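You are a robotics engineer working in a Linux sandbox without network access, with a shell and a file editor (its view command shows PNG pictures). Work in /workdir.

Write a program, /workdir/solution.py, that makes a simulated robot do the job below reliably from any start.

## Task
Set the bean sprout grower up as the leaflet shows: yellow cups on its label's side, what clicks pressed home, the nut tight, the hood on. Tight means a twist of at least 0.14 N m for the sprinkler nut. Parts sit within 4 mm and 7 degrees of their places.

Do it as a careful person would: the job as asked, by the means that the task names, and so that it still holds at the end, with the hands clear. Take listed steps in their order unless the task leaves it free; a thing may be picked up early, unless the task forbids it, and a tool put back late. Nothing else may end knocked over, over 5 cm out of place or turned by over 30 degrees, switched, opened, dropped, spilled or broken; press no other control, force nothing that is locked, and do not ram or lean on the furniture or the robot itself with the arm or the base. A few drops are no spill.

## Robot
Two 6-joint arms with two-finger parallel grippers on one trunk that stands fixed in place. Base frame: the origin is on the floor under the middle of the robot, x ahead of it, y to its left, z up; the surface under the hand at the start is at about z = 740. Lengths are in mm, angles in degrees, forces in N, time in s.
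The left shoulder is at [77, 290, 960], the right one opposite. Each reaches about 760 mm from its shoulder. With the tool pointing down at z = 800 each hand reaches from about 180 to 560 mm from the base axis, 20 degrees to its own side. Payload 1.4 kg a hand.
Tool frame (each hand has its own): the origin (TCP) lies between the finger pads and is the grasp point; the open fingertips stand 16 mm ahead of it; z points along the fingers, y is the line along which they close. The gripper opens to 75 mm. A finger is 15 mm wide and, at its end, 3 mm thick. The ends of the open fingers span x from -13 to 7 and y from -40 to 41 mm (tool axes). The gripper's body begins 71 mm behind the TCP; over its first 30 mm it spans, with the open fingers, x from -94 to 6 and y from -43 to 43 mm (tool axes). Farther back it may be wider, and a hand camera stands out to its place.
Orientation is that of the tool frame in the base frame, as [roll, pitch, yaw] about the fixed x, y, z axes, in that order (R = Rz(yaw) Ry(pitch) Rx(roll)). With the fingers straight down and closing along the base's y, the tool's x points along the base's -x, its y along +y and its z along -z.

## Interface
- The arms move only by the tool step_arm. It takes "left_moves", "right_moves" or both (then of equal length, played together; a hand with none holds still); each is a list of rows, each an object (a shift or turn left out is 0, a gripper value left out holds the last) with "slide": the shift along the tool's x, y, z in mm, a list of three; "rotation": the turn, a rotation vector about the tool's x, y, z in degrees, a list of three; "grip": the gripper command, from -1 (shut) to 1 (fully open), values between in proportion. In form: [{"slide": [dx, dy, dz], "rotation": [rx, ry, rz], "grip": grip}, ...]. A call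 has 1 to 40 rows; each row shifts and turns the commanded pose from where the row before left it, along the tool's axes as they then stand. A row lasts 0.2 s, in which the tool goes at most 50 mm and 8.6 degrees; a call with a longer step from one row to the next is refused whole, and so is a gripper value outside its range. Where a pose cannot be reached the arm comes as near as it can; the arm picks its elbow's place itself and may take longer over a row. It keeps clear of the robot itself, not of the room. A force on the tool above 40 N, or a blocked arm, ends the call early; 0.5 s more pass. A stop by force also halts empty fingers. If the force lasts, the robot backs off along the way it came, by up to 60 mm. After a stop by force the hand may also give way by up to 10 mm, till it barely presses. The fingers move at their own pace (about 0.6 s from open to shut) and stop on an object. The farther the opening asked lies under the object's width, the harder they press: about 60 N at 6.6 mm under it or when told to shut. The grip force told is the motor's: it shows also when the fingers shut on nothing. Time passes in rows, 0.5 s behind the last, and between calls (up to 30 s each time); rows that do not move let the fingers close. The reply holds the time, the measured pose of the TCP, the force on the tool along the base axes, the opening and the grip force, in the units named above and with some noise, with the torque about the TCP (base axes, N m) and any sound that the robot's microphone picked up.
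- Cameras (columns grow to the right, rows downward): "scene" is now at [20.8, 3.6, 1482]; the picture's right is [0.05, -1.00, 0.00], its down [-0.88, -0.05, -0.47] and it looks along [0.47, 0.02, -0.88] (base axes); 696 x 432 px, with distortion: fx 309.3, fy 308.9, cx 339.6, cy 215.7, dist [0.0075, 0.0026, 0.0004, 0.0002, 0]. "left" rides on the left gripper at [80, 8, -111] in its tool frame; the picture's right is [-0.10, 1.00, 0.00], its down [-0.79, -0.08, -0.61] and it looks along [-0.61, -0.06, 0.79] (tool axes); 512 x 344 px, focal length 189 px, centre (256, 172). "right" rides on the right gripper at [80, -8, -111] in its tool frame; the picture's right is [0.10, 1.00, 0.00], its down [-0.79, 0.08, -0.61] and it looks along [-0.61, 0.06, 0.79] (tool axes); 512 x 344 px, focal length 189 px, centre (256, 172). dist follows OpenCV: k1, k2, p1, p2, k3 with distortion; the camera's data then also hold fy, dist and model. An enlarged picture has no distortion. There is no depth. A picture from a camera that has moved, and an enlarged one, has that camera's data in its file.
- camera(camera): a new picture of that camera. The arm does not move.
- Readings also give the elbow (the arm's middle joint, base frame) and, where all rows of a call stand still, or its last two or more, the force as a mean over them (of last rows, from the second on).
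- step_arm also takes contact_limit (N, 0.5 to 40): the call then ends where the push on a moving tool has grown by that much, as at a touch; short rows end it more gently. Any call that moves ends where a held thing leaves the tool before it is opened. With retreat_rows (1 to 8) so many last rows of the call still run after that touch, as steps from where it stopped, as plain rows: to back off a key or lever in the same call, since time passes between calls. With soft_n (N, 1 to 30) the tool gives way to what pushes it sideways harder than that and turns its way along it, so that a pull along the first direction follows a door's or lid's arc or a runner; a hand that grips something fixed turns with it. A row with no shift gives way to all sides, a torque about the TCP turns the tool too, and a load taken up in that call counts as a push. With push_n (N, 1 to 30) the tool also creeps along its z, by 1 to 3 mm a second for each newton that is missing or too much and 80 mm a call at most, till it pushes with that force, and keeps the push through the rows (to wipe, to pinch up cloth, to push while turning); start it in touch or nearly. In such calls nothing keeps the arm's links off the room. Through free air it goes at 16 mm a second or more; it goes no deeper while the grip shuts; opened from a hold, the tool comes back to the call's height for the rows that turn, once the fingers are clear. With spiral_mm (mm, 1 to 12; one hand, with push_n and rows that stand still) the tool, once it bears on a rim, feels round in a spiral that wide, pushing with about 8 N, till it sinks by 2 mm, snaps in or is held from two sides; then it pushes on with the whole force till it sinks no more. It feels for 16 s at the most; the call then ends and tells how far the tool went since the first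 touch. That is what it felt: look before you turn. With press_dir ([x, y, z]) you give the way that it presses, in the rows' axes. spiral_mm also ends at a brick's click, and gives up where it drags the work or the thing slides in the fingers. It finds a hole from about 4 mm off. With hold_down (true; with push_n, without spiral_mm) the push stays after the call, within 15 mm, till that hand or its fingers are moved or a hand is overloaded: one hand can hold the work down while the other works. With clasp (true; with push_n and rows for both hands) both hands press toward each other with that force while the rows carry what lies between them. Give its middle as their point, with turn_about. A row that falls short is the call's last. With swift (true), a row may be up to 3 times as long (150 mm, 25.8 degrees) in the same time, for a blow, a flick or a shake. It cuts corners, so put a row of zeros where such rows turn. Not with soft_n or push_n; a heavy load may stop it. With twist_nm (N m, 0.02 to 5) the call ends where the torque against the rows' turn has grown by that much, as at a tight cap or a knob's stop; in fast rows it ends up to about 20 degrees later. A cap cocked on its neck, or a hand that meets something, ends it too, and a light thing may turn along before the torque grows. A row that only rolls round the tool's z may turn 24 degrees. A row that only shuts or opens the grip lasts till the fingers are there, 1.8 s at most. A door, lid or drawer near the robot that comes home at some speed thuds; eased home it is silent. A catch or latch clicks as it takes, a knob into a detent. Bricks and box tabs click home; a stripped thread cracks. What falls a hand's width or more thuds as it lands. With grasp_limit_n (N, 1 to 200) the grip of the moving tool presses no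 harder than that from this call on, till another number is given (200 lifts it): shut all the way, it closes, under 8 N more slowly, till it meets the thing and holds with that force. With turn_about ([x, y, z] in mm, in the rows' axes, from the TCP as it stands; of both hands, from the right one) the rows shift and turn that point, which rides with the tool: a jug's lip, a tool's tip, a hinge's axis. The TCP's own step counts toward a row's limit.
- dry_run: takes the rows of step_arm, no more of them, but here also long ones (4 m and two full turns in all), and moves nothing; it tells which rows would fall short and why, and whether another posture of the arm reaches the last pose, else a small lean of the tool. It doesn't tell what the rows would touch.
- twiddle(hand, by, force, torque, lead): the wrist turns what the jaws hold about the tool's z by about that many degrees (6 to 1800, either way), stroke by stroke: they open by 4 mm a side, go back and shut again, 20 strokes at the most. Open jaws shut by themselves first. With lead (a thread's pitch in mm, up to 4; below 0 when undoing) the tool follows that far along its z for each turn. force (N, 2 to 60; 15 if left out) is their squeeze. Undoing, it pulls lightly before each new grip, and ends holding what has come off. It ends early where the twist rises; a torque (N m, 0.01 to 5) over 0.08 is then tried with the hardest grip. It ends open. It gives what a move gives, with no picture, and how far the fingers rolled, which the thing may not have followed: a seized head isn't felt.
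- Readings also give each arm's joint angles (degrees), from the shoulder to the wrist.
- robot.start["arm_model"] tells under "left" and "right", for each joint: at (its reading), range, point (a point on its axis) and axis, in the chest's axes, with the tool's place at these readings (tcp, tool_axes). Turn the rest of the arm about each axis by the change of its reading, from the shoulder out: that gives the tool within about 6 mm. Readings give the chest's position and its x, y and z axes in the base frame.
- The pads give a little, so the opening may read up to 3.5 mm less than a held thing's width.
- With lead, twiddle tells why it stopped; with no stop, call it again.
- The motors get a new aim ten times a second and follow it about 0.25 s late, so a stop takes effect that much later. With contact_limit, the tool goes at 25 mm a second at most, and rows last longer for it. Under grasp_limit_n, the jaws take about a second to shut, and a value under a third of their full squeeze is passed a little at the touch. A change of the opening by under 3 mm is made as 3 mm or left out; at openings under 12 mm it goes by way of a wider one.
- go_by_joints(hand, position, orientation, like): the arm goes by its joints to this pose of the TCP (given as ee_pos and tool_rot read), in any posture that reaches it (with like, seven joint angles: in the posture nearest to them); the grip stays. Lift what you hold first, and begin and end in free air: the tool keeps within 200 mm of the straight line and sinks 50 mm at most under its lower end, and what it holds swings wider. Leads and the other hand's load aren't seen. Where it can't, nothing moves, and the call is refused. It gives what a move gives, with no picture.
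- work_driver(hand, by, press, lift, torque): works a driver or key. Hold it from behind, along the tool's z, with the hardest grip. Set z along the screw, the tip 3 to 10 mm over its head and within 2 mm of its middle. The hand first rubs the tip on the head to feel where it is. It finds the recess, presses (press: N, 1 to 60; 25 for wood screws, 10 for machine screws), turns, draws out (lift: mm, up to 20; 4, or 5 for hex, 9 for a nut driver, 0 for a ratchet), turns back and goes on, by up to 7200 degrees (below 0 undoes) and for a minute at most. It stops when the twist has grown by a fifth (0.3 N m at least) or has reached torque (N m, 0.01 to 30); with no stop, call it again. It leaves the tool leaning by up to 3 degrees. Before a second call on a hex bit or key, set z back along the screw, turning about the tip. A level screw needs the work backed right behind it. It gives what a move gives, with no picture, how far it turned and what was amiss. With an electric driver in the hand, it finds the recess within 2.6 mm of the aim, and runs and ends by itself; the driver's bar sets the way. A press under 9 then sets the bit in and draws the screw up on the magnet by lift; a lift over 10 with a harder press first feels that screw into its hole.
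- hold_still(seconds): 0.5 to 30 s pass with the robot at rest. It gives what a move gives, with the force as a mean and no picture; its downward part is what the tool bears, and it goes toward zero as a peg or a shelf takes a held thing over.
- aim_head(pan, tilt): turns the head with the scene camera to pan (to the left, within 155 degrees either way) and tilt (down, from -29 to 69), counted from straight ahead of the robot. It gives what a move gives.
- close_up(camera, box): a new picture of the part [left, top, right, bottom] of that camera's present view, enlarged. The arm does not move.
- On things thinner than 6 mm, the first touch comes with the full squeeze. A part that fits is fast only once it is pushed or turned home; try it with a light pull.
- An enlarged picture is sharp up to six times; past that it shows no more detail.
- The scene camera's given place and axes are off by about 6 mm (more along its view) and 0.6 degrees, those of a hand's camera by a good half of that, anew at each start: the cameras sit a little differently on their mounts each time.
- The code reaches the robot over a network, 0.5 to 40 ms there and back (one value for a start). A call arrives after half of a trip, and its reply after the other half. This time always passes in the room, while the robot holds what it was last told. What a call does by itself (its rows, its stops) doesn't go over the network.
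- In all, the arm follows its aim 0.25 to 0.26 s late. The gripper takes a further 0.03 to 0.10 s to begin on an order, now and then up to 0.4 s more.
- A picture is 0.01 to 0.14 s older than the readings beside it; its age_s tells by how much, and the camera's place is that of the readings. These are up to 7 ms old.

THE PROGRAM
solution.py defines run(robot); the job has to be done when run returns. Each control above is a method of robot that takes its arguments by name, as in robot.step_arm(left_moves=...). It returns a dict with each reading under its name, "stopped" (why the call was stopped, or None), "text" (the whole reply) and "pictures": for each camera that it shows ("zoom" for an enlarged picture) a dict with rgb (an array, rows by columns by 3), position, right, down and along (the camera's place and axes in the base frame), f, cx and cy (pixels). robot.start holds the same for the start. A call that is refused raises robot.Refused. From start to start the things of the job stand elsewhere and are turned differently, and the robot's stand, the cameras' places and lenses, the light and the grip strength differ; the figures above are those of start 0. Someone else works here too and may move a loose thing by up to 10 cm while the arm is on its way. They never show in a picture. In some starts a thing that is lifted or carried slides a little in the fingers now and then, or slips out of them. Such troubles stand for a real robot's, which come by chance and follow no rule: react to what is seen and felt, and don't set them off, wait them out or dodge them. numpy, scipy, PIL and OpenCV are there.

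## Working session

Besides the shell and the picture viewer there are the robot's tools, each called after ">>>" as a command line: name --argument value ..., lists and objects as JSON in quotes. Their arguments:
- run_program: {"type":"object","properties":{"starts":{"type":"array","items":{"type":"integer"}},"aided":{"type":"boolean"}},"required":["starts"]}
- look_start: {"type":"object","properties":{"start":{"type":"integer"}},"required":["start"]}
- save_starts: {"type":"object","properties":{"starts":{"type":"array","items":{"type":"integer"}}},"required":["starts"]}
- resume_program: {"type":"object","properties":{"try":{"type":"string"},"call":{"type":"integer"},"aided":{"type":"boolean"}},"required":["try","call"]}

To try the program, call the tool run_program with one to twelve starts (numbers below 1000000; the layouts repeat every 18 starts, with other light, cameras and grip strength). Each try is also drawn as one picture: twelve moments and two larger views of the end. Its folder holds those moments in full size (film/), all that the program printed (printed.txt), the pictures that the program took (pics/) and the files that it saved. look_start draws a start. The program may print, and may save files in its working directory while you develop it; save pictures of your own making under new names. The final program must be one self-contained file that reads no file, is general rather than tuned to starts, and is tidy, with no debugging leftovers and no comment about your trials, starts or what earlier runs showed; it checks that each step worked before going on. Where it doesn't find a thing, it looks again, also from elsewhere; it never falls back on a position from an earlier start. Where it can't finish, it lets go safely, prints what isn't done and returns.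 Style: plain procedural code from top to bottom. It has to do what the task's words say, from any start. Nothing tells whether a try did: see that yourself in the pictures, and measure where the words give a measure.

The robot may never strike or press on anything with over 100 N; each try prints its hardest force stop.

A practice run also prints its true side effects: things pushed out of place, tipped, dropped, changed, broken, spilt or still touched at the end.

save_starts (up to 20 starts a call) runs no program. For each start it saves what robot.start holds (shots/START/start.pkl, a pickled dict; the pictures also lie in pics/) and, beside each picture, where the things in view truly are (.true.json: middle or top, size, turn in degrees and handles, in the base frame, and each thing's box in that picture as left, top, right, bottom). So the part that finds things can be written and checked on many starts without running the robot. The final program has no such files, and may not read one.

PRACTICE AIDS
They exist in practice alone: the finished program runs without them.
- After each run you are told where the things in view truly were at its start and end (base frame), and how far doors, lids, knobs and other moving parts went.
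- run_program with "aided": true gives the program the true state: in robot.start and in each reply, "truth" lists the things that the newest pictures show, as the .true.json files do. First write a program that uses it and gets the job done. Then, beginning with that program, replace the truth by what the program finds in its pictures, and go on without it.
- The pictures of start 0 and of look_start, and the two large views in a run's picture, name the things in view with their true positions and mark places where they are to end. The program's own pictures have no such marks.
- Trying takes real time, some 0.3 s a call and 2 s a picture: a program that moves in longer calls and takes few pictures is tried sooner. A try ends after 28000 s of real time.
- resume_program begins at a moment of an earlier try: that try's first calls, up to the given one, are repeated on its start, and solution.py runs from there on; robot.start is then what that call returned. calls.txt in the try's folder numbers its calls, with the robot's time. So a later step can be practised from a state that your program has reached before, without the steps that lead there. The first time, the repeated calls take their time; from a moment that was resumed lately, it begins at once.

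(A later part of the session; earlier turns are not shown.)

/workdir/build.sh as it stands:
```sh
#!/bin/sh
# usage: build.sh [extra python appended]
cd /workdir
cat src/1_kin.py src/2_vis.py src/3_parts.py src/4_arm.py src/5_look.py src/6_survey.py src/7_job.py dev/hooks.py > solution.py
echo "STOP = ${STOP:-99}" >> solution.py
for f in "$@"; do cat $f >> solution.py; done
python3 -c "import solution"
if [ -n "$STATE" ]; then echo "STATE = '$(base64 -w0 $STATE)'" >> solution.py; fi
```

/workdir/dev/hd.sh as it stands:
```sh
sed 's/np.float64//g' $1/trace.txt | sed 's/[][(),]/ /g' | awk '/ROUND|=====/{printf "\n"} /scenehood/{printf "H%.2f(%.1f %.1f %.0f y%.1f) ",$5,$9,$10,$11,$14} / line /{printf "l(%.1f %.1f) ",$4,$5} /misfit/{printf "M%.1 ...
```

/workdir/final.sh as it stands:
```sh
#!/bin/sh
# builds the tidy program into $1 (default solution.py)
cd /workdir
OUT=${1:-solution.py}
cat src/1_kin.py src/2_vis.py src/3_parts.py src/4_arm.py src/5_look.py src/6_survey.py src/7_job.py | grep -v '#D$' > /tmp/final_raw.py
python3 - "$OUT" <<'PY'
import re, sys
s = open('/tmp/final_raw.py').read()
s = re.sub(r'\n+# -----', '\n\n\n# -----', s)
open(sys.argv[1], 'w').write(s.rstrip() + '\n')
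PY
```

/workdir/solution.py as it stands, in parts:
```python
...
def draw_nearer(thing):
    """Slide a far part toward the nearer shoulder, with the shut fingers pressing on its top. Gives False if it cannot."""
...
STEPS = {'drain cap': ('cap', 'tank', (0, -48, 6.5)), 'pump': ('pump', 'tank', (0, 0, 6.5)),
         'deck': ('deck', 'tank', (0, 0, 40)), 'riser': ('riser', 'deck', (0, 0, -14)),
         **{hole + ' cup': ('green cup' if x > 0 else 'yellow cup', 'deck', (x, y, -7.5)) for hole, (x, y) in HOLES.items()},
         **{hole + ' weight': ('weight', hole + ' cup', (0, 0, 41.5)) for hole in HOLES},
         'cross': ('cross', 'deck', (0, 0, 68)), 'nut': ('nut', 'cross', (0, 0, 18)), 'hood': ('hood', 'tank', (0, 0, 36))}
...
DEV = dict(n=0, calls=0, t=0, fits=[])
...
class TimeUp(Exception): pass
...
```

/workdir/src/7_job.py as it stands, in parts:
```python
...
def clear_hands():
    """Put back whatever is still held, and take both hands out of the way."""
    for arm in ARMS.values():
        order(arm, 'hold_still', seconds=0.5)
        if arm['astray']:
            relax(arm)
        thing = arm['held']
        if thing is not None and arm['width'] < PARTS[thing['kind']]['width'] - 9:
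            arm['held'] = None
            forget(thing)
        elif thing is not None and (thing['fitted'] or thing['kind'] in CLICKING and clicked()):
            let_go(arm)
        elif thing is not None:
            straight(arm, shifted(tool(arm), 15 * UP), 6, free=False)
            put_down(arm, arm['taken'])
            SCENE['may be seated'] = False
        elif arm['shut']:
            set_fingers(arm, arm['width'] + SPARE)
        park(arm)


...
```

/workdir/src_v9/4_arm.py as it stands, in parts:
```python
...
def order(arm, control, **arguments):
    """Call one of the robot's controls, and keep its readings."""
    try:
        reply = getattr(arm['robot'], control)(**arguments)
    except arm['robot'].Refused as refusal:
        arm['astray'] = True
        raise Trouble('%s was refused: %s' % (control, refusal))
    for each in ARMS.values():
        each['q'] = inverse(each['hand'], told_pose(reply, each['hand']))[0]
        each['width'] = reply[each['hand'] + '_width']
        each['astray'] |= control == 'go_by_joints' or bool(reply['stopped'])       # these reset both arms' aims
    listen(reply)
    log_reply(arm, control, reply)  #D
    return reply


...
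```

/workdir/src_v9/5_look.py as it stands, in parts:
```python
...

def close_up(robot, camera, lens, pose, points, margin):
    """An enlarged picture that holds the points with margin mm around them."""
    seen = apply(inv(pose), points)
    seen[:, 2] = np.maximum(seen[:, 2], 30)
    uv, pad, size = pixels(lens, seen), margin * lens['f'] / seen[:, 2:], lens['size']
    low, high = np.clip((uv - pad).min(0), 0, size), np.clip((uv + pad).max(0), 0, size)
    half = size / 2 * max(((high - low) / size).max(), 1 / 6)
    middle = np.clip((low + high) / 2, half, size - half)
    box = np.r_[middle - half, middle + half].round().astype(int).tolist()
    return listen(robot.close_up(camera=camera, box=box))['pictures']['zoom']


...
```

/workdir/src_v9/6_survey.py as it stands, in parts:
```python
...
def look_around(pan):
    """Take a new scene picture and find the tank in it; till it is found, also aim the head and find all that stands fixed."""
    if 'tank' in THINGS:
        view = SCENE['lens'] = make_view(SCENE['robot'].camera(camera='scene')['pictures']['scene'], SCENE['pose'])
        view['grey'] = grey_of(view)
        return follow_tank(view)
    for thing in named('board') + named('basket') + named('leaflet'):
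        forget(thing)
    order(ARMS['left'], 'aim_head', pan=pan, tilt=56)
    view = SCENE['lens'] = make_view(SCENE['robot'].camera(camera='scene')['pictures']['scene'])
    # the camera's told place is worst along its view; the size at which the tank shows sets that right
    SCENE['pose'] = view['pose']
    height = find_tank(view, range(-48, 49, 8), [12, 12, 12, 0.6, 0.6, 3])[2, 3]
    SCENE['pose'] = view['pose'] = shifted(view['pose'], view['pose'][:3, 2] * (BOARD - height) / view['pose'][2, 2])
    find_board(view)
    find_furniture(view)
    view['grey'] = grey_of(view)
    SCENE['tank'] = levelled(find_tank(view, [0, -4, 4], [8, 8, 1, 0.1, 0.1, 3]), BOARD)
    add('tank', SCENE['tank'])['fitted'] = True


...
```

```bash
cd /workdir && ./final.sh && python3 dev/lint.py solution.py; wc -l solution.py; grep -n "#D\|note(\|show(\|DEV\|truth\|open(" solution.py | head; awk 'length>130' solution.py | head; sed -n '/^def far_edge/,/^def landing/p' solution.py; sed -n '/^def run/,$p' solution.py
```

```text
unused top: []
no docstring: []
2122 solution.py
def far_edge(thing, out):
    """The edge of a part's top that lies farthest in a level direction."""
    points = outline(thing)
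    top = points[points[:, 2] > points[:, 2].max() - 3]
    return top.mean(0) + out * (((top - top.mean(0)) @ out).max() + 3) + 2 * UP


def choose_draw(arm, thing, out, most):
    """The best way to slide a part back by up to most mm: its cost, the tool's pose on the far edge, and how far.

    With its camera rolled to the side the hand can lean farther, and so reaches farther, than it can for a grip.
    It has to stay clear of everything even if the fingers slip off."""
    shorts, leans, rolls = lattice((0, 6, 12, 18), range(40, 71, 5), (-110, -100, -90, 90, 100, 110)).T
    holds = tool_pose([0, 0, 0], np.degrees(np.arctan2(out[1], out[0])), leans) @ frame(R=turn(2, rolls)) @ frame([0, 0, -16])
    touches, others = shifted(holds, far_edge(thing, out) - np.outer(shorts, out)), in_the_way(arm, thing)
    loose, free = [t for t in others if t['kind'] != 'table'], [np.ones(len(holds), bool)]
    for pull in np.arange(15, most + 1, 15):
        part_gap = gaps(shifted(thing['pose'], 3 * UP - (pull + 12) * out)[None], part_balls(thing['kind']), others).min()
        hand_gaps = gaps(shifted(touches, -pull * out - 20 * UP), hand_balls(arm['hand'], 0), loose).min(1)
        free.append(free[-1] & (part_gap > 1) & (hand_gaps > 3))
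    pulls = 15 * np.sum(free, 0) - 15
    cost = np.where(pulls > 0, 40 * shorts + leans - 2 * pulls, np.inf)
    cost += sum(awkwardness(arm, T, 20, 0, others) for T in (touches, shifted(touches, -np.outer(pulls, out))))
    k = cost.argmin()
    return cost[k], holds[k], pulls[k]


def draw_nearer(thing):
    """Slide a far part toward the nearer shoulder, with the shut fingers pressing on its top. Gives False if it cannot."""
    arm = min(ARMS.values(), key=lambda arm: np.linalg.norm(centre(thing) - shoulder(arm['hand'])))
    away = (centre(thing) - shoulder(arm['hand'])) * [1, 1, 0]
    out = unit(away)
    cost, hold, pull = choose_draw(arm, thing, out, min(np.linalg.norm(away) - 590, 75))
    if not np.isfinite(cost):
        return False
    park_others(arm)
    travel(arm, shifted(hold, far_edge(thing, out) + 25 * UP - 50 * out), 0)
    view = hand_view(arm, outline(thing), 30)
    T = sight(arm, view, SHAPES[thing['kind']], thing['pose'], [8, 8, 2, 2, 2, 3], screens(arm, thing), 0.42, 35)
    if T is not None:
        thing['pose'] = T
        touch = shifted(hold, far_edge(thing, out))
        touch = shifted(touch, 2 * min(joints(arm, touch)[1] + 3, 0) * out)
        straight(arm, shifted(touch, 15 * UP), 4, free=False)
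        straight(arm, touch, 3, free=False, push=1.5)
        straight(arm, shifted(touch, -pull * out), 4, free=False, push=2)
        straight(arm, shifted(tool(arm), 30 * UP), 6)
    forget(thing)
    return True


def restage(things):
    """Move one of some parts that no single grip takes to the seat."""
    plans = [(*choose_move(arm, thing), arm, thing) for thing in things for arm in ARMS.values()]
    cost, grip, down, arm, thing = min(plans, key=lambda plan: plan[0])
    if cost > 420 and draw_nearer(thing):
        return
    if not np.isfinite(cost):
        raise Trouble('no hand can take the %s' % thing['name'])
    if take(arm, thing, grip):
        goal = down @ inv(grip) @ arm['grip']
        put_down(arm, frame(goal[:3, 3], down[:3, :3]))
        forget(thing)


def landing(arm, tip, height):
def run(robot):
    """Do the steps in their order, each tried up to sixteen times, and end with the hands clear."""
    SCENE['robot'], SCENE['may be seated'], done, sure = robot, False, {}, False
    for hand in SIDE:
        ARMS[hand] = new_arm(robot, hand)
    add('robot', frame())
    add('table', frame([500, 0, TABLE]))
    tries, mishaps = dict.fromkeys(STEPS, 0), dict.fromkeys(STEPS, 0)
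    troubles = (Trouble, robot.Refused, ValueError, LookupError)
    while (left := [step for step in STEPS if step not in done]) and tries[left[0]] < 16:
        step = left[0]
        try:
            if not sure or STEPS[step][0] in missing():
                take_stock(step, done, mishaps[step])
            sure = True
            advance(step, done)
        except troubles as trouble:
            print('%s: %s' % (step, trouble))
            sure, mishaps[step] = False, mishaps[step] + 1
        tries[step] += 1
        if popped() and 'hood' not in done:
            done.pop('nut', None)       # that step presses the riser home again
    if left:
        print('Not done:', ', '.join(left))
    for _ in range(3):
        try:
            return clear_hands()
        except troubles as trouble:
            print('Clearing the hands:', trouble)
```

```bash
cd /workdir && cp solution.py final_v10.py && cat > /tmp/x2.py <<'EOF'
for _k in list(STEPS)[2:]: STEPS.pop(_k)
_restage = restage
def restage(things):
    if 'forced' not in DEV:
        DEV['forced'] = 1
        if draw_nearer(things[0]): return
    _restage(things)
def insert(*a): raise TimeUp()
EOF
ls runs/059_start197/state* runs/059_start160/state*; STATE=$(ls runs/059_start197/state_*drain_cap.pkl) ./build.sh /tmp/x2.py
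```

```text
runs/059_start160/state_0069_drain_cap.pkl
runs/059_start160/state_0124_pump.pkl
runs/059_start197/state_0069_drain_cap.pkl
runs/059_start197/state_0129_pump.pkl
```

>>> resume_program --try "059_start197" --call 69 --aided true

```text
start 197: the program ran to its end; ended at 157 s after 32 calls; force stops 0; side effects: sprout pump is still touched; picture: runs/063_start197/film.png
truly, at the start (base frame, mm): cup deck middle [530.0, 275.0, 764.0], turned -90.0 degrees; soybean cup middle [338.0, 365.0, 776.0], turned -67.0 degrees; bean weight middle [313.0, 271.0, 764.0], turned -62.0 degrees; soybean cup middle [355.0, -110.0, 776.0], turned -90.0 degrees; bean weight middle [355.0, 128.0, 764.0], turned -90.0 degrees; mung bean cup middle [355.0, -200.0, 776.0], turned -90.0 degrees; bean weight middle [304.0, 2.0, 764.0], turned 15.0 degrees; mung bean cup middle [442.0, 481.0, 772.0], turned 21.0 degrees; bean weight middle [371.0, -34.0, 764.0], turned -87.0 degrees; sprinkler cross middle [355.0, -305.0, 762.0], turned -90.0 degrees; smoked hood middle [530.0, -172.0, 813.0], turned -90.0 degrees; drain cap middle [583.0, -313.0, 759.0], turned -94.0 degrees; water pump middle [737.0, 425.0, 755.0], turned -20.0 degrees; riser pipe middle [500.0, 412.0, 802.0], turned -90.0 degrees; sprinkler nut middle [590.0, -371.0, 751.0], turned -152.0 degrees
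truly, at the end (base frame, mm): cup deck middle [530.0, 275.0, 764.0], turned -90.0 degrees; soybean cup middle [338.0, 365.0, 776.0], turned -67.0 degrees; bean weight middle [313.0, 271.0, 764.0], turned -62.0 degrees; soybean cup middle [355.0, -110.0, 776.0], turned -90.0 degrees; bean weight middle [355.0, 128.0, 764.0], turned -90.0 degrees; mung bean cup middle [355.0, -200.0, 776.0], turned -90.0 degrees; bean weight middle [304.0, 2.0, 764.0], turned 15.0 degrees; mung bean cup middle [442.0, 481.0, 772.0], turned 21.0 degrees; bean weight middle [371.0, -34.0, 764.0], turned -87.0 degrees; sprinkler cross middle [355.0, -305.0, 762.0], turned -90.0 degrees; smoked hood middle [530.0, -172.0, 813.0], turned -90.0 degrees; drain cap middle [530.0, 2.0, 765.0], turned 174.0 degrees; water pump middle [682.0, 418.0, 756.0], turned -20.0 degrees; riser pipe middle [500.0, 412.0, 802.0], turned -90.0 degrees; sprinkler nut middle [590.0, -371.0, 751.0], turned -152.0 degrees; blue shorts middle [669.0, 592.0, 777.0], its own corners (two of the hem, then the upper outer ends) [[659.0, 546.0, 745.0], [789.0, 555.0, 745.0], [787.0, 660.0, 750.0], [639.0, 685.0, 746.0]], the middle of its top edge [745.0, 612.0, 745.0], 18% lying open
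dev time limit
```

```bash
cd /workdir && grep -vE "stock|line|press|travel|retank|move right|chi|=====|IMPLAUS|load|base" runs/063_start197/trace.txt | cut -c1-180 | sed 's/np.float64//g' | head -40; STATE=$(ls runs/059_start160/state_*drain_cap.pkl) ./build.sh /tmp/x2.py
```

```text
[69 0s] plan left pump cost inf lean 35 [737.71 423.34 739.81]
[69 0s] draw left pull 60 short lean roll 0.0 50.0 100.0 cost -28 (array([  6.08,  77.53,  47.06,   9.6 ,   3.17, -99.99]), (6.804384250281885))
[73 120s] v001 sight 0.78 [ 2.88 -8.39 -0.29] [-0.23 -0.31  0.77] [8.55 9.3  3.99 2.07 2.06 3.05]
[73 120s] touch [746.15 423.93 779.86] (array([  5.98,  80.99,  39.9 ,  13.27,   3.15, -99.88]), (2.773500162933601))
[74 125s] over [-0.22 -0.88 17.74] [   5.88   78.51   40.86   14.84    3.27 -100.11]
[75 127s] on [-2.42 -1.05 -1.78] [  6.    80.48  40.81  13.5    2.78 -99.68]
[76 127s] v002 on 0.00
[77 131s] drawn [-60.33 -10.07  -1.7 ] [  5.49  64.2   75.82  -5.86   3.61 -99.49]
[78 131s] v003 drawn 0.00
[89 142s] v005 pump 0.76 [689.49 416.48 739.74] tilt 0 depth -8.3 raw 0.76 sup 0.76 col 0.85
[89 142s] grip left pump lean 45 yaw 310 310 cost 266 128 117
[89 142s] plan left pump cost 266 lean 45 [689.49 416.48 739.74]
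[92 148s] v006 sight 0.71 [ 2.66 -4.6  -0.35] [0.82 0.58 1.2 ] [4.53 5.51 3.56 1.17 1.12 2.09]
[93 151s] miss [ 0.99 -0.8  -0.79]
[94 151s] v007 near 0.63 [ 0.36 -1.08  0.74] [ 3.16 -0.58 -6.9 ] 6
[95 153s] miss [ 0.46 -1.21 -0.48]
[96 153s] v008 near 0.62 [ 0.55 -1.04  0.26] [ 2.42 -1.11 -0.86] 0
[97 154s] miss [-0.12 -0.67  0.69]
[98 154s] v009 near 0.63 [ 0.67 -0.69 -0.05] [ 1.13 -1.06  0.33] 0
[99 155s] width 24.2
```

>>> resume_program --try "059_start160" --call 69 --aided true

```text
start 160: the program ran to its end; ended at 692 s after 287 calls; force stops 0; side effects: none; picture: runs/064_start160/film.png
truly, at the start (base frame, mm): cup deck middle [530.0, 275.0, 764.0], turned -90.0 degrees; soybean cup middle [428.0, 451.0, 776.0], turned 107.0 degrees; bean weight middle [292.0, 229.0, 762.0], turned 5.0 degrees; soybean cup middle [375.0, -108.0, 776.0], turned -118.0 degrees; bean weight middle [329.0, 147.0, 764.0], turned 135.0 degrees; mung bean cup middle [355.0, -200.0, 776.0], turned -90.0 degrees; bean weight middle [395.0, 60.0, 764.0], turned 100.0 degrees; mung bean cup middle [396.0, 346.0, 776.0], turned -118.0 degrees; bean weight middle [355.0, -26.0, 764.0], turned -90.0 degrees; sprinkler cross middle [355.0, -305.0, 762.0], turned -90.0 degrees; smoked hood middle [530.0, -172.0, 813.0], turned -90.0 degrees; drain cap middle [571.0, -322.0, 759.0], turned -36.0 degrees; riser pipe middle [500.0, 412.0, 802.0], turned -90.0 degrees; sprinkler nut middle [524.0, -345.0, 756.0], turned -99.0 degrees; grey sprouter board middle [470.0, 50.0, 754.0], turned -90.0 degrees; sprouter tank middle [530.0, 50.0, 774.0], turned -90.0 degrees
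truly, at the end (base frame, mm): cup deck middle [530.0, 275.0, 764.0], turned -90.0 degrees; soybean cup middle [428.0, 451.0, 776.0], turned 107.0 degrees; bean weight middle [292.0, 229.0, 762.0], turned 5.0 degrees; soybean cup middle [375.0, -108.0, 776.0], turned -118.0 degrees; bean weight middle [329.0, 147.0, 764.0], turned 135.0 degrees; mung bean cup middle [355.0, -200.0, 776.0], turned -90.0 degrees; bean weight middle [395.0, 60.0, 764.0], turned 100.0 degrees; mung bean cup middle [396.0, 346.0, 776.0], turned -118.0 degrees; bean weight middle [355.0, -26.0, 764.0], turned -90.0 degrees; sprinkler cross middle [355.0, -305.0, 762.0], turned -90.0 degrees; smoked hood middle [530.0, -172.0, 813.0], turned -90.0 degrees; drain cap middle [530.0, 2.0, 765.0], turned -49.0 degrees; water pump middle [824.0, 339.0, 755.0], turned -147.0 degrees; riser pipe middle [500.0, 412.0, 802.0], turned -90.0 degrees; sprinkler nut middle [524.0, -345.0, 756.0], turned -99.0 degrees
pump: no hand can take the pump
pump: no hand can take the pump
pump: no hand can take the pump
Not done: pump
```

```bash
cd /workdir && grep -vE "stock|line|press|travel|retank|move right|chi|=====|IMPLAUS|load|base" runs/064_start160/trace.txt | cut -c1-180 | sed 's/np.float64//g' | head -40; ./final.sh; cmp solution.py final_v10.py
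```

```text
[69 0s] plan left pump cost inf lean 35 [745.36 299.9  739.77]
[69 0s] draw left pull 60 short lean roll 0.0 55.0 -90.0 cost -52 (array([ 4.93, 73.06, 59.43, -5.  , -2.3 , 90.61]), (16.08870789902224))
[73 117s] v001 sight 0.26 [ 22.08 -19.61  15.1 ] [-0.69 -2.4  -0.62] [8.63 9.21 4.06 2.08 2.08 3.05]
[83 127s] v003 pump 0.11 [517.69 -83.86 755.15] tilt 18 depth -0.7 raw 0.13 sup 0.07 col 0.42
[84 127s] v004 pump 0.77 [823.71 332.68 739.7 ] tilt 0 depth -2.9 raw 0.77 sup 0.74 col 0.92
[84 127s] plan left pump cost inf lean 35 [823.71 332.68 739.7 ]
[84 127s] move left pump inf None None
[84 127s] draw left pull 75 short lean roll 0.0 40.0 -110.0 cost inf (array([  6.48,  85.4 ,  24.  ,  33.06,  -0.95, 110.47]), (-39.07254099521526))
[84 127s] TROUBLE no hand can take the pump 
[93 137s] v006 pump 0.11 [516.13 -78.27 748.71] tilt 0 depth 6.2 raw 0.12 sup 0.07 col 0.59
[94 137s] v007 pump 0.76 [823.43 332.56 739.97] tilt 0 depth -3.3 raw 0.76 sup 0.75 col 0.89
[94 137s] plan left pump cost inf lean 35 [823.43 332.56 739.97]
[94 137s] move left pump inf None None
[94 137s] draw left pull 45 short lean roll 18.0 70.0 90.0 cost 1213 (array([ -1.38,  96.42,  24.42,  -8.38,   5.41, -85.38]), (-2.9139627086048563))
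[97 151s] v008 sight 0.62 [  4.67 -12.17  -4.75] [-0.92  0.46  0.47] [8.41 9.58 4.41 2.11 2.08 3.05]
[97 151s] touch [801.96 327.26 774.27] (array([ -2.02,  96.86,  24.  ,  -7.98,   5.72, -84.84]), (-3.3191366063508667))
[98 155s] over [-26.48   0.82  24.96] [ -1.84  92.27  28.72  -9.11   5.62 -84.84]
[99 158s] on [-32.28   0.63  -8.69] [ -1.89  97.4   23.32  -6.11   5.73 -84.74]
[100 158s] v009 on 0.00
[101 163s] drawn [-82.05   0.86 -24.82] [ -2.1   80.71  61.93 -26.33   6.08 -83.32]
[102 163s] v010 drawn 0.00
[113 174s] v012 pump 0.11 [515.38 -78.64 748.96] tilt 0 depth -4.8 raw 0.11 sup 0.08 col 0.51
[114 174s] v013 pump 0.76 [823.27 332.49 740.11] tilt 0 depth -3.3 raw 0.76 sup 0.75 col 0.95
[114 174s] plan left pump cost inf lean 35 [823.27 332.49 740.11]
[114 174s] move left pump inf None None
[114 174s] draw left pull 75 short lean roll 0.0 40.0 -110.0 cost inf (array([  6.22,  85.48,  24.  ,  33.39,  -0.94, 110.8 ]), (-40.238244258306565))
[114 174s] TROUBLE no hand can take the pump 
[123 184s] v015 pump 0.11 [511.68 -84.48 748.75] tilt 0 depth -2.5 raw 0.14 sup 0.08 col 0.26
[124 184s] v016 pump 0.76 [823.42 332.56 739.98] tilt 0 depth -3.3 raw 0.76 sup 0.74 col 0.86
[124 184s] plan left pump cost inf lean 35 [823.42 332.56 739.98]
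[124 184s] move left pump inf None None
[124 184s] draw left pull 75 short lean roll 0.0 40.0 -110.0 cost inf (array([  6.22,  85.5 ,  24.  ,  33.38,  -0.94, 110.8 ]), (-40.310764382837135))
[124 184s] TROUBLE no hand can take the pump 
[130 195s] search ['pump'] right [ 350. -110.  950.] 163.23600385133187 47.11 222.44
[133 201s] v018 pump 0.00 [ 743.   -581.59  739.89] tilt 0 depth 7.6 raw 0.00 sup 0.00 col 0.00
[134 201s] v019 pump 0.73 [810.06 327.61 739.97] tilt 0 depth -8.0 raw 0.73 sup 0.66 col 0.85
[134 201s] plan left pump cost inf lean 35 [810.06 327.61 739.97]
[134 201s] move left pump inf None None
[134 201s] draw left pull 45 short lean roll 12.0 70.0 90.0 cost 770 (array([ -1.97,  92.73,  32.49, -12.35,   5.36, -84.97]), (-0.5231122487446669))
[138 219s] v020 sight 0.61 [ 18.76 -11.15  -1.34] [-0.7  -0.02  0.07] [8.53 9.36 4.35 2.12 2.07 3.06]
```

>>> run_program --starts '[232,215,198,182,190,192,194,195,186,183]'

```text
start 232: the program ran to its end; ended at 1566 s after 938 calls; force stops 0; side effects: none; picture: runs/065_start232/film.png
truly, at the start (base frame, mm): cup deck middle [530.0, 275.0, 764.0], turned -90.0 degrees; soybean cup middle [428.0, 451.0, 776.0], turned 107.0 degrees; bean weight middle [292.0, 229.0, 762.0], turned 5.0 degrees; soybean cup middle [375.0, -108.0, 776.0], turned -118.0 degrees; bean weight middle [329.0, 147.0, 764.0], turned 135.0 degrees; mung bean cup middle [355.0, -200.0, 776.0], turned -90.0 degrees; bean weight middle [395.0, 60.0, 764.0], turned 100.0 degrees; mung bean cup middle [396.0, 346.0, 776.0], turned -118.0 degrees; bean weight middle [355.0, -26.0, 764.0], turned -90.0 degrees; sprinkler cross middle [355.0, -305.0, 762.0], turned -90.0 degrees; smoked hood middle [530.0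, -172.0, 813.0], turned -90.0 degrees; drain cap middle [571.0, -322.0, 759.0], turned -36.0 degrees; water pump middle [745.0, 306.0, 755.0], turned -147.0 degrees; riser pipe middle [500.0, 412.0, 802.0], turned -90.0 degrees; sprinkler nut middle [524.0, -345.0, 756.0], turned -99.0 degrees; grey sprouter board middle [470.0, 50.0, 754.0], turned -90.0 degrees
truly, at the end (base frame, mm): cup deck middle [530.0, 51.0, 804.0], turned -90.0 degrees; soybean cup middle [491.0, 89.0, 809.0], turned 57.0 degrees; bean weight middle [491.0, 88.0, 837.0], turned -126.0 degrees; soybean cup middle [490.0, 12.0, 809.0], turned -99.0 degrees; bean weight middle [492.0, 12.0, 837.0], turned 137.0 degrees; mung bean cup middle [570.0, 11.0, 809.0], turned -33.0 degrees; bean weight middle [569.0, 91.0, 837.0], turned 111.0 degrees; mung bean cup middle [568.0, 91.0, 809.0], turned -116.0 degrees; bean weight middle [571.0, 11.0, 837.0], turned -92.0 degrees; sprinkler cross middle [532.0, 51.0, 862.0], turned 92.0 degrees; smoked hood middle [531.0, 51.0, 849.0], turned -91.0 degrees; drain cap middle [531.0, 3.0, 765.0], turned -70.0 degrees; water pump middle [531.0, 51.0, 770.0], turned 180.0 degrees; riser pipe middle [531.0, 51.0, 829.0], turned 11.0 degrees; sprinkler nut middle [531.0, 51.0, 875.0], turned -10.0 degrees
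far left cup: the left arm was stopped: stopped in row 6 (left hand): the held thing left the tool; the commanded pose is now the measured one
far left cup: the green cup is not where it was seen

start 215: the program ran to its end; ended at 1192 s after 765 calls; force stops 0; side effects: sprout cup2 on the floor; picture: runs/065_start215/film.png
truly, at the start (base frame, mm): cup deck middle [530.0, 275.0, 764.0], turned -90.0 degrees; soybean cup middle [338.0, 365.0, 776.0], turned -67.0 degrees; bean weight middle [313.0, 271.0, 764.0], turned -62.0 degrees; soybean cup middle [355.0, -110.0, 776.0], turned -90.0 degrees; bean weight middle [355.0, 128.0, 764.0], turned -90.0 degrees; mung bean cup middle [355.0, -200.0, 776.0], turned -90.0 degrees; bean weight middle [304.0, 2.0, 764.0], turned 15.0 degrees; mung bean cup middle [442.0, 481.0, 772.0], turned 21.0 degrees; bean weight middle [371.0, -34.0, 764.0], turned -87.0 degrees; sprinkler cross middle [355.0, -305.0, 762.0], turned -90.0 degrees; smoked hood middle [530.0, -172.0, 813.0], turned -90.0 degrees; drain cap middle [583.0, -313.0, 759.0], turned -94.0 degrees; water pump middle [737.0, 425.0, 755.0], turned -20.0 degrees; riser pipe middle [500.0, 412.0, 802.0], turned -90.0 degrees; sprinkler nut middle [590.0, -371.0, 751.0], turned -152.0 degrees; grey sprouter board middle [470.0, 50.0, 754.0], turned -90.0 degrees
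truly, at the end (base frame, mm): cup deck middle [529.0, 51.0, 804.0], turned -89.0 degrees; soybean cup middle [338.0, 365.0, 776.0], turned -67.0 degrees; bean weight middle [313.0, 271.0, 764.0], turned -62.0 degrees; soybean cup middle [355.0, -109.0, 776.0], turned -91.0 degrees; bean weight middle [355.0, 128.0, 764.0], turned -90.0 degrees; mung bean cup middle [-106.0, -328.0, 28.0], turned 137.0 degrees; bean weight middle [304.0, 2.0, 764.0], turned 15.0 degrees; mung bean cup middle [569.0, 92.0, 809.0], turned -105.0 degrees; bean weight middle [371.0, -34.0, 764.0], turned -87.0 degrees; sprinkler cross middle [355.0, -305.0, 762.0], turned -90.0 degrees; smoked hood middle [530.0, -172.0, 813.0], turned -90.0 degrees; drain cap middle [530.0, 2.0, 765.0], turned 172.0 degrees; water pump middle [530.0, 50.0, 770.0], turned -90.0 degrees; riser pipe middle [530.0, 50.0, 829.0], turned -130.0 degrees; sprinkler nut middle [590.0, -371.0, 751.0], turned -150.0 degrees
far left cup: the left arm was stopped: stopped in row 7 (left hand): the held thing left the tool; the commanded pose is now the measured one
far right cup: no green cup is found
far right cup: no green cup is found
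far right cup: no green cup is found
far right cup: no green cup is found
far right cup: no green cup is found
far right cup: no green cup is found
far right cup: no green cup is found
far right cup: no green cup is found
far right cup: no green cup is found
far right cup: no green cup is found
far right cup: no green cup is found
far right cup: no green cup is found
far right cup: no green cup is found
far right cup: no green cup is found
far right cup: no green cup is found
far right cup: no green cup is found
Not done: far right cup, near left cup, near right cup, far left weight, far right weight, near left weight, near right weight, cross, nut, hood

start 198: the program ran to its end; ended at 1250 s after 796 calls; force stops 0; side effects: none; picture: runs/065_start198/film.png
truly, at the start (base frame, mm): cup deck middle [451.0, 197.0, 764.0], turned -90.0 degrees; soybean cup middle [287.0, 322.0, 776.0], turned -100.0 degrees; bean weight middle [305.0, 155.0, 764.0], turned -90.0 degrees; soybean cup middle [329.0, -155.0, 776.0], turned 39.0 degrees; bean weight middle [243.0, 77.0, 763.0], turned -180.0 degrees; mung bean cup middle [306.0, -241.0, 776.0], turned -90.0 degrees; bean weight middle [255.0, 2.0, 764.0], turned 113.0 degrees; mung bean cup middle [305.0, 240.0, 776.0], turned -90.0 degrees; bean weight middle [305.0, -76.0, 764.0], turned -90.0 degrees; sprinkler cross middle [305.0, -355.0, 762.0], turned -90.0 degrees; smoked hood middle [480.0, -222.0, 813.0], turned -90.0 degrees; drain cap middle [515.0, -393.0, 759.0], turned -2.0 degrees; water pump middle [505.0, 402.0, 764.0], turned 162.0 degrees; riser pipe middle [450.0, 362.0, 802.0], turned -90.0 degrees; sprinkler nut middle [450.0, -389.0, 756.0], turned 2.0 degrees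; grey sprouter board middle [420.0, 0.0, 754.0], turned -90.0 degrees
truly, at the end (base frame, mm): cup deck middle [479.0, 0.0, 804.0], turned -90.0 degrees; soybean cup middle [440.0, 41.0, 809.0], turned -143.0 degrees; bean weight middle [518.0, 41.0, 837.0], turned -84.0 degrees; soybean cup middle [438.0, -41.0, 809.0], turned 55.0 degrees; bean weight middle [441.0, 40.0, 837.0], turned -112.0 degrees; mung bean cup middle [518.0, -39.0, 809.0], turned -136.0 degrees; bean weight middle [519.0, -40.0, 837.0], turned 67.0 degrees; mung bean cup middle [517.0, 42.0, 809.0], turned -33.0 degrees; bean weight middle [439.0, -41.0, 837.0], turned -95.0 degrees; sprinkler cross middle [480.0, 1.0, 862.0], turned -176.0 degrees; smoked hood middle [479.0, -1.0, 849.0], turned -90.0 degrees; drain cap middle [480.0, -48.0, 765.0], turned -38.0 degrees; water pump middle [480.0, 0.0, 770.0], turned 90.0 degrees; riser pipe middle [480.0, 0.0, 829.0], turned 43.0 degrees; sprinkler nut middle [480.0, 0.0, 875.0], turned 95.0 degrees

start 182: the program ran to its end; ended at 1642 s after 1016 calls; force stops 0; side effects: none; picture: runs/065_start182/film.png
truly, at the start (base frame, mm): cup deck middle [430.0, 275.0, 764.0], turned -90.0 degrees; soybean cup middle [248.0, 513.0, 767.0], turned 109.0 degrees; bean weight middle [190.0, 109.0, 762.0], turned -10.0 degrees; soybean cup middle [290.0, -107.0, 776.0], turned -90.0 degrees; bean weight middle [207.0, -115.0, 764.0], turned 30.0 degrees; mung bean cup middle [255.0, -200.0, 776.0], turned -90.0 degrees; bean weight middle [206.0, 38.0, 764.0], turned -160.0 degrees; mung bean cup middle [255.0, 238.0, 776.0], turned 104.0 degrees; bean weight middle [255.0, -26.0, 764.0], turned -90.0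 degrees; sprinkler cross middle [255.0, -305.0, 762.0], turned -90.0 degrees; smoked hood middle [430.0, -172.0, 813.0], turned -90.0 degrees; drain cap middle [378.0, -436.0, 751.0], turned 41.0 degrees; water pump middle [276.0, 320.0, 764.0], turned -8.0 degrees; riser pipe middle [400.0, 412.0, 802.0], turned -90.0 degrees; sprinkler nut middle [447.0, -303.0, 756.0], turned 75.0 degrees; sprouter tank middle [430.0, 50.0, 774.0], turned -90.0 degrees
truly, at the end (base frame, mm): cup deck middle [430.0, 50.0, 804.0], turned -90.0 degrees; soybean cup middle [391.0, 89.0, 809.0], turned 66.0 degrees; bean weight middle [389.0, 9.0, 837.0], turned 4.0 degrees; soybean cup middle [389.0, 10.0, 809.0], turned 168.0 degrees; bean weight middle [392.0, 90.0, 837.0], turned 11.0 degrees; mung bean cup middle [471.0, 89.0, 809.0], turned -108.0 degrees; bean weight middle [471.0, 88.0, 837.0], turned -135.0 degrees; mung bean cup middle [469.0, 9.0, 809.0], turned 125.0 degrees; bean weight middle [469.0, 10.0, 837.0], turned -127.0 degrees; sprinkler cross middle [430.0, 51.0, 862.0], turned -177.0 degrees; smoked hood middle [430.0, 50.0, 849.0], turned 0.0 degrees; water pump middle [430.0, 50.0, 770.0], turned -90.0 degrees; riser pipe middle [430.0, 50.0, 829.0], turned 15.0 degrees; sprinkler nut middle [430.0, 50.0, 875.0], turned 68.0 degrees; blue shorts middle [569.0, 592.0, 777.0], its own corners (two of the hem, then the upper outer ends) [[559.0, 546.0, 745.0], [689.0, 555.0, 745.0], [687.0, 660.0, 750.0], [539.0, 685.0, 746.0]], the middle of its top edge [645.0, 612.0, 745.0], 18% lying open
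near left cup: the left arm was stopped: stopped in row 5 (left hand): the held thing left the tool; the commanded pose is now the measured one
nut: the nut is not between the fingers
nut: the nut is not between the fingers
nut: the nut is not between the fingers

start 190: the program ran to its end; ended at 1457 s after 909 calls; force stops 0; side effects: none; picture: runs/065_start190/film.png
truly, at the start (base frame, mm): cup deck middle [530.0, 225.0, 764.0], turned -90.0 degrees; soybean cup middle [334.0, 343.0, 776.0], turned -81.0 degrees; bean weight middle [289.0, 89.0, 762.0], turned 115.0 degrees; soybean cup middle [355.0, -160.0, 776.0], turned -90.0 degrees; bean weight middle [375.0, 85.0, 764.0], turned -145.0 degrees; mung bean cup middle [355.0, -250.0, 776.0], turned -90.0 degrees; bean weight middle [340.0, -4.0, 764.0], turned -171.0 degrees; mung bean cup middle [360.0, 219.0, 776.0], turned 20.0 degrees; bean weight middle [378.0, -84.0, 764.0], turned -85.0 degrees; sprinkler cross middle [355.0, -355.0, 762.0], turned -90.0 degrees; smoked hood middle [530.0, -222.0, 813.0], turned -90.0 degrees; drain cap middle [440.0, -404.0, 759.0], turned 111.0 degrees; water pump middle [441.0, 433.0, 759.0], turned 70.0 degrees; riser pipe middle [500.0, 362.0, 802.0], turned -90.0 degrees; sprinkler nut middle [606.0, -394.0, 756.0], turned 27.0 degrees; grey sprouter board middle [470.0, 0.0, 754.0], turned -90.0 degrees
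truly, at the end (base frame, mm): cup deck middle [530.0, -1.0, 804.0], turned -90.0 degrees; soybean cup middle [491.0, 41.0, 809.0], turned -120.0 degrees; bean weight middle [572.0, -38.0, 837.0], turned -10.0 degrees; soybean cup middle [491.0, -40.0, 809.0], turned -87.0 degrees; bean weight middle [492.0, 41.0, 837.0], turned -140.0 degrees; mung bean cup middle [571.0, -39.0, 809.0], turned -119.0 degrees; bean weight middle [569.0, 41.0, 837.0], turned -140.0 degrees; mung bean cup middle [571.0, 41.0, 809.0], turned -34.0 degrees; bean weight middle [493.0, -40.0, 837.0], turned -87.0 degrees; sprinkler cross middle [531.0, 1.0, 862.0], turned -178.0 degrees; smoked hood middle [531.0, 1.0, 849.0], turned -90.0 degrees; drain cap middle [531.0, -48.0, 765.0], turned 88.0 degrees; water pump middle [531.0, 0.0, 770.0], turned 0.0 degrees; riser pipe middle [531.0, 0.0, 829.0], turned 52.0 degrees; sprinkler nut middle [531.0, 0.0, 875.0], turned 122.0 degrees
nut: the nut does not go in

start 192: the program ran to its end; ended at 1216 s after 759 calls; force stops 0; side effects: none; picture: runs/065_start192/film.png
truly, at the start (base frame, mm): cup deck middle [480.0, 175.0, 764.0], turned -90.0 degrees; soybean cup middle [380.0, 320.0, 776.0], turned -64.0 degrees; bean weight middle [344.0, 108.0, 764.0], turned -91.0 degrees; soybean cup middle [305.0, -210.0, 776.0], turned -90.0 degrees; bean weight middle [242.0, 28.0, 762.0], turned 164.0 degrees; mung bean cup middle [305.0, -300.0, 776.0], turned -90.0 degrees; bean weight middle [315.0, -47.0, 764.0], turned 96.0 degrees; mung bean cup middle [294.0, 202.0, 776.0], turned -81.0 degrees; bean weight middle [279.0, -115.0, 764.0], turned -96.0 degrees; sprinkler cross middle [305.0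, -405.0, 762.0], turned -90.0 degrees; smoked hood middle [480.0, -272.0, 813.0], turned -90.0 degrees; drain cap middle [403.0, -426.0, 759.0], turned 158.0 degrees; water pump middle [604.0, 309.0, 760.0], turned 173.0 degrees; riser pipe middle [450.0, 312.0, 802.0], turned -90.0 degrees; sprinkler nut middle [522.0, -423.0, 756.0], turned 162.0 degrees; grey sprouter board middle [420.0, -50.0, 754.0], turned -90.0 degrees
truly, at the end (base frame, mm): cup deck middle [481.0, -49.0, 804.0], turned -90.0 degrees; soybean cup middle [441.0, -8.0, 809.0], turned -102.0 degrees; bean weight middle [519.0, -9.0, 837.0], turned -91.0 degrees; soybean cup middle [441.0, -90.0, 809.0], turned -95.0 degrees; bean weight middle [440.0, -8.0, 837.0], turned 10.0 degrees; mung bean cup middle [522.0, -90.0, 809.0], turned -124.0 degrees; bean weight middle [523.0, -91.0, 837.0], turned 70.0 degrees; mung bean cup middle [519.0, -9.0, 809.0], turned -127.0 degrees; bean weight middle [441.0, -91.0, 837.0], turned -116.0 degrees; sprinkler cross middle [480.0, -50.0, 862.0], turned 92.0 degrees; smoked hood middle [480.0, -49.0, 849.0], turned -90.0 degrees; drain cap middle [480.0, -98.0, 765.0], turned 131.0 degrees; riser pipe middle [480.0, -50.0, 829.0], turned 30.0 degrees; sprinkler nut middle [480.0, -50.0, 875.0], turned -106.0 degrees

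start 194: the program ran to its end; ended at 1854 s after 1013 calls; force stops 0; side effects: none; picture: runs/065_start194/film.png
truly, at the start (base frame, mm): cup deck middle [480.0, 175.0, 764.0], turned -90.0 degrees; soybean cup middle [373.0, 439.0, 767.0], turned -174.0 degrees; bean weight middle [344.0, 113.0, 764.0], turned -41.0 degrees; soybean cup middle [305.0, -210.0, 776.0], turned -90.0 degrees; bean weight middle [348.0, 37.0, 764.0], turned -11.0 degrees; mung bean cup middle [305.0, -300.0, 776.0], turned -90.0 degrees; bean weight middle [279.0, -37.0, 764.0], turned 128.0 degrees; mung bean cup middle [305.0, 190.0, 776.0], turned -90.0 degrees; bean weight middle [277.0, -126.0, 764.0], turned -27.0 degrees; sprinkler cross middle [305.0, -405.0, 762.0], turned -90.0 degrees; smoked hood middle [480.0, -272.0, 813.0], turned -90.0 degrees; drain cap middle [502.0, -438.0, 759.0], turned 109.0 degrees; water pump middle [603.0, 321.0, 761.0], turned -22.0 degrees; riser pipe middle [450.0, 312.0, 802.0], turned -90.0 degrees; sprinkler nut middle [556.0, -458.0, 756.0], turned 45.0 degrees; blue shorts middle [620.0, 491.0, 777.0], its own corners (two of the hem, then the upper outer ends) [[609.0, 446.0, 745.0], [739.0, 455.0, 745.0], [738.0, 559.0, 750.0], [590.0, 585.0, 746.0]], the middle of its top edge [695.0, 512.0, 745.0], 18% lying open
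truly, at the end (base frame, mm): cup deck middle [480.0, -49.0, 804.0], turned -90.0 degrees; soybean cup middle [439.0, -90.0, 809.0], turned 127.0 degrees; bean weight middle [438.0, -8.0, 837.0], turned -44.0 degrees; soybean cup middle [438.0, -8.0, 809.0], turned -126.0 degrees; bean weight middle [521.0, -10.0, 837.0], turned 0.0 degrees; mung bean cup middle [520.0, -89.0, 809.0], turned -112.0 degrees; bean weight middle [439.0, -90.0, 837.0], turned 98.0 degrees; mung bean cup middle [521.0, -11.0, 809.0], turned -152.0 degrees; bean weight middle [519.0, -90.0, 837.0], turned -46.0 degrees; sprinkler cross middle [478.0, -70.0, 843.0], turned -76.0 degrees; smoked hood middle [480.0, -272.0, 813.0], turned -90.0 degrees; water pump middle [480.0, -50.0, 770.0], turned 0.0 degrees; riser pipe middle [480.0, -50.0, 829.0], turned -141.0 degrees; sprinkler nut middle [556.0, -458.0, 756.0], turned 45.0 degrees
near left cup: the left arm was stopped: stopped in row 5 (left hand): the held thing left the tool; the commanded pose is now the measured one
cross: the cross does not sit right
cross: no cross is found
cross: no cross is found
cross: no cross is found
cross: no cross is found
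cross: no cross is found
cross: no cross is found
cross: no cross is found
cross: no cross is found
cross: no cross is found
cross: no cross is found
cross: no cross is found
cross: no cross is found
cross: no cross is found
cross: no cross is found
cross: no cross is found
Not done: cross, nut, hood

start 195: the program ran to its end; ended at 1600 s after 974 calls; force stops 0; side effects: none; picture: runs/065_start195/film.png
truly, at the start (base frame, mm): cup deck middle [530.0, 175.0, 764.0], turned -90.0 degrees; soybean cup middle [348.0, 258.0, 776.0], turned 114.0 degrees; bean weight middle [328.0, 137.0, 764.0], turned 99.0 degrees; soybean cup middle [366.0, -183.0, 776.0], turned -93.0 degrees; bean weight middle [355.0, 28.0, 764.0], turned -90.0 degrees; mung bean cup middle [355.0, -300.0, 776.0], turned -90.0 degrees; bean weight middle [291.0, -51.0, 762.0], turned 157.0 degrees; mung bean cup middle [439.0, 318.0, 776.0], turned -3.0 degrees; bean weight middle [386.0, -51.0, 764.0], turned -45.0 degrees; sprinkler cross middle [355.0, -405.0, 762.0], turned -90.0 degrees; smoked hood middle [530.0, -272.0, 813.0], turned -90.0 degrees; drain cap middle [502.0, -504.0, 750.0], turned 37.0 degrees; water pump middle [420.0, 411.0, 755.0], turned -95.0 degrees; riser pipe middle [500.0, 312.0, 802.0], turned -90.0 degrees; sprinkler nut middle [550.0, -470.0, 751.0], turned 61.0 degrees; grey sprouter board middle [470.0, -50.0, 754.0], turned -90.0 degrees
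truly, at the end (base frame, mm): cup deck middle [530.0, -50.0, 804.0], turned -90.0 degrees; soybean cup middle [490.0, -9.0, 809.0], turned 88.0 degrees; bean weight middle [490.0, -10.0, 837.0], turned 100.0 degrees; soybean cup middle [490.0, -89.0, 809.0], turned -84.0 degrees; bean weight middle [572.0, -12.0, 837.0], turned -130.0 degrees; mung bean cup middle [571.0, -90.0, 809.0], turned -22.0 degrees; bean weight middle [490.0, -88.0, 837.0], turned -91.0 degrees; mung bean cup middle [572.0, -12.0, 809.0], turned -80.0 degrees; bean weight middle [573.0, -90.0, 837.0], turned -59.0 degrees; sprinkler cross middle [530.0, -49.0, 862.0], turned -179.0 degrees; smoked hood middle [529.0, -50.0, 849.0], turned -90.0 degrees; drain cap middle [531.0, -97.0, 765.0], turned 13.0 degrees; water pump middle [531.0, -49.0, 770.0], turned -89.0 degrees; riser pipe middle [531.0, -49.0, 829.0], turned 59.0 degrees; sprinkler nut middle [531.0, -49.0, 875.0], turned -139.0 degrees
deck: the deck is not where it was seen

start 186: the program ran to its end; ended at 1410 s after 918 calls; force stops 0; side effects: none; picture: runs/065_start186/film.png
truly, at the start (base frame, mm): cup deck middle [552.0, 195.0, 764.0], turned -95.0 degrees; soybean cup middle [432.0, 363.0, 776.0], turned 115.0 degrees; bean weight middle [375.0, 152.0, 764.0], turned 31.0 degrees; soybean cup middle [405.0, -160.0, 776.0], turned -90.0 degrees; bean weight middle [379.0, 74.0, 764.0], turned -141.0 degrees; mung bean cup middle [405.0, -250.0, 776.0], turned -90.0 degrees; bean weight middle [405.0, 1.0, 764.0], turned -90.0 degrees; mung bean cup middle [405.0, 240.0, 776.0], turned -90.0 degrees; bean weight middle [404.0, -90.0, 764.0], turned -168.0 degrees; sprinkler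 cross middle [405.0, -355.0, 762.0], turned -90.0 degrees; smoked hood middle [580.0, -222.0, 813.0], turned -90.0 degrees; drain cap middle [662.0, -402.0, 759.0], turned -57.0 degrees; water pump middle [661.0, 387.0, 764.0], turned -128.0 degrees; riser pipe middle [550.0, 362.0, 802.0], turned -90.0 degrees; sprinkler nut middle [561.0, -405.0, 756.0], turned -29.0 degrees
truly, at the end (base frame, mm): cup deck middle [580.0, 0.0, 804.0], turned -90.0 degrees; soybean cup middle [539.0, 40.0, 809.0], turned 75.0 degrees; bean weight middle [619.0, 40.0, 837.0], turned 29.0 degrees; soybean cup middle [542.0, -40.0, 809.0], turned -77.0 degrees; bean weight middle [539.0, 40.0, 837.0], turned -140.0 degrees; mung bean cup middle [620.0, -39.0, 809.0], turned -76.0 degrees; bean weight middle [620.0, -38.0, 837.0], turned -120.0 degrees; mung bean cup middle [620.0, 40.0, 809.0], turned -131.0 degrees; bean weight middle [542.0, -39.0, 837.0], turned -158.0 degrees; sprinkler cross middle [580.0, 0.0, 862.0], turned -90.0 degrees; smoked hood middle [582.0, 1.0, 849.0], turned -90.0 degrees; water pump middle [581.0, 0.0, 770.0], turned -180.0 degrees; riser pipe middle [581.0, 0.0, 829.0], turned 128.0 degrees; sprinkler nut middle [581.0, 0.0, 875.0], turned 164.0 degrees
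cross: the cross does not sit right
cross: the cross does not sit right

start 183: the program ran to its end; ended at 1291 s after 778 calls; force stops 0; side effects: none; picture: runs/065_start183/film.png
truly, at the start (base frame, mm): cup deck middle [430.0, 225.0, 764.0], turned -90.0 degrees; soybean cup middle [302.0, 496.0, 767.0], turned 22.0 degrees; bean weight middle [211.0, 149.0, 764.0], turned 101.0 degrees; soybean cup middle [255.0, -160.0, 776.0], turned -90.0 degrees; bean weight middle [255.0, 78.0, 764.0], turned -90.0 degrees; mung bean cup middle [255.0, -250.0, 776.0], turned -90.0 degrees; bean weight middle [255.0, 1.0, 764.0], turned -90.0 degrees; mung bean cup middle [336.0, 402.0, 776.0], turned -180.0 degrees; bean weight middle [191.0, -84.0, 762.0], turned -148.0 degrees; sprinkler cross middle [255.0, -355.0, 762.0], turned -90.0 degrees; smoked hood middle [430.0, -222.0, 813.0], turned -90.0 degrees; drain cap middle [487.0, -431.0, 751.0], turned 179.0 degrees; water pump middle [510.0, 381.0, 764.0], turned -134.0 degrees; riser pipe middle [400.0, 362.0, 802.0], turned -90.0 degrees; sprinkler nut middle [335.0, -420.0, 751.0], turned 1.0 degrees; grey sprouter board middle [370.0, 0.0, 754.0], turned -90.0 degrees
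truly, at the end (base frame, mm): cup deck middle [429.0, 0.0, 804.0], turned -90.0 degrees; soybean cup middle [391.0, 41.0, 809.0], turned -62.0 degrees; bean weight middle [392.0, 41.0, 837.0], turned 146.0 degrees; soybean cup middle [389.0, -40.0, 809.0], turned -101.0 degrees; bean weight middle [470.0, 41.0, 837.0], turned -57.0 degrees; mung bean cup middle [469.0, 41.0, 809.0], turned -104.0 degrees; bean weight middle [469.0, -40.0, 837.0], turned -134.0 degrees; mung bean cup middle [468.0, -39.0, 809.0], turned 110.0 degrees; bean weight middle [390.0, -40.0, 837.0], turned -131.0 degrees; sprinkler cross middle [431.0, 0.0, 862.0], turned -179.0 degrees; smoked hood middle [429.0, -1.0, 849.0], turned -90.0 degrees; water pump middle [430.0, 0.0, 770.0], turned -180.0 degrees; riser pipe middle [430.0, 0.0, 829.0], turned 41.0 degrees; sprinkler nut middle [430.0, 0.0, 875.0], turned 178.0 degrees; blue shorts middle [570.0, 541.0, 777.0], its own corners (two of the hem, then the upper outer ends) [[559.0, 496.0, 745.0], [689.0, 505.0, 745.0], [688.0, 609.0, 750.0], [540.0, 635.0, 746.0]], the middle of its top edge [645.0, 562.0, 745.0], 18% lying open
```

```bash
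cd /workdir; for s in 215 194; do ls runs/065_start$s/pics | wc -l; ls runs/065_start$s/pics | grep png | head -3; done; grep -n "stopped\|left the" runs/065_start215/calls.txt runs/065_start194/calls.txt | head; ls runs/065_start215/film; awk '$4!="step_arm"{printf "%s:%s ", $1,$4}' runs/065_start215/calls.txt | cut -c1-2600 | sed 's/close_up/c/g; s/go_by_joints/g/g; s/hold_still/H/g; s/aim_head/A/g'; echo; awk '$4=="hold_still"{printf "%s ", $1}' runs/065_start194/calls.txt
```

```text
650
000_left.png
000_right.png
000_scene.png
894
000_left.png
000_right.png
000_scene.png
00_0s.png
01_43s.png
02_122s.png
03_190s.png
04_295s.png
05_423s.png
06_599s.png
07_693s.png
08_789s.png
09_880s.png
10_1059s.png
11_1192s.png
1:H 2:g 4:H 5:g 7:A 8:camera 9:c 10:c 11:c 12:c 13:c 14:c 15:c 16:c 17:c 18:c 19:c 20:c 21:c 22:c 23:c 24:c 25:c 26:c 27:c 28:c 29:c 30:c 31:c 32:g 34:c 35:c 37:c 38:g 40:c 41:c 43:c 45:c 47:c 50:c 52:c 53:c 55:c 56:c 68:c 69:c 71:g 73:c 75:c 80:H 83:H 84:g 85:camera 86:c 87:c 88:c 89:c 90:g 92:c 95:c 100:c 103:c 105:c 106:c 108:c 109:c 121:g 125:c 126:c 128:c 130:c 132:c 135:c 137:c 138:c 140:c 141:c 147:c 148:c 153:c 154:c 160:c 161:c 164:c 165:c 167:c 169:c 171:c 174:c 175:c 177:c 178:c 180:c 181:c 189:g 198:c 199:c 201:c 203:c 206:c 209:c 211:g 212:H 214:H 215:g 216:camera 217:c 218:c 219:c 220:c 221:c 223:c 225:g 227:c 229:c 230:c 232:g 234:c 235:c 237:c 239:g 241:c 242:c 244:c 245:c 246:H 248:H 249:g 250:camera 251:c 252:c 253:c 254:c 255:c 257:c 259:g 261:c 263:c 264:c 266:g 268:c 269:c 271:c 273:g 275:c 276:c 278:c 281:c 285:c 288:c 290:c 291:c 293:c 294:c 305:c 306:c 311:c 312:c 315:c 316:c 317:H 319:H 320:g 321:camera 322:c 323:c 324:c 326:c 328:g 330:c 331:c 333:c 334:c 336:g 338:c 340:c 342:g 344:c 345:H 347:H 348:g 349:camera 350:c 351:c 352:c 354:c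 356:g 358:c 359:c 361:c 362:c 364:g 366:c 368:c 370:g 372:c 373

1 4 250 252 328 330 537 539 570 572 603 605 633 635 666 668 698 700 730 732 759 761 791 793 823 825 855 857 884 886 916 918 949 951 981 983 1010 1012 
```

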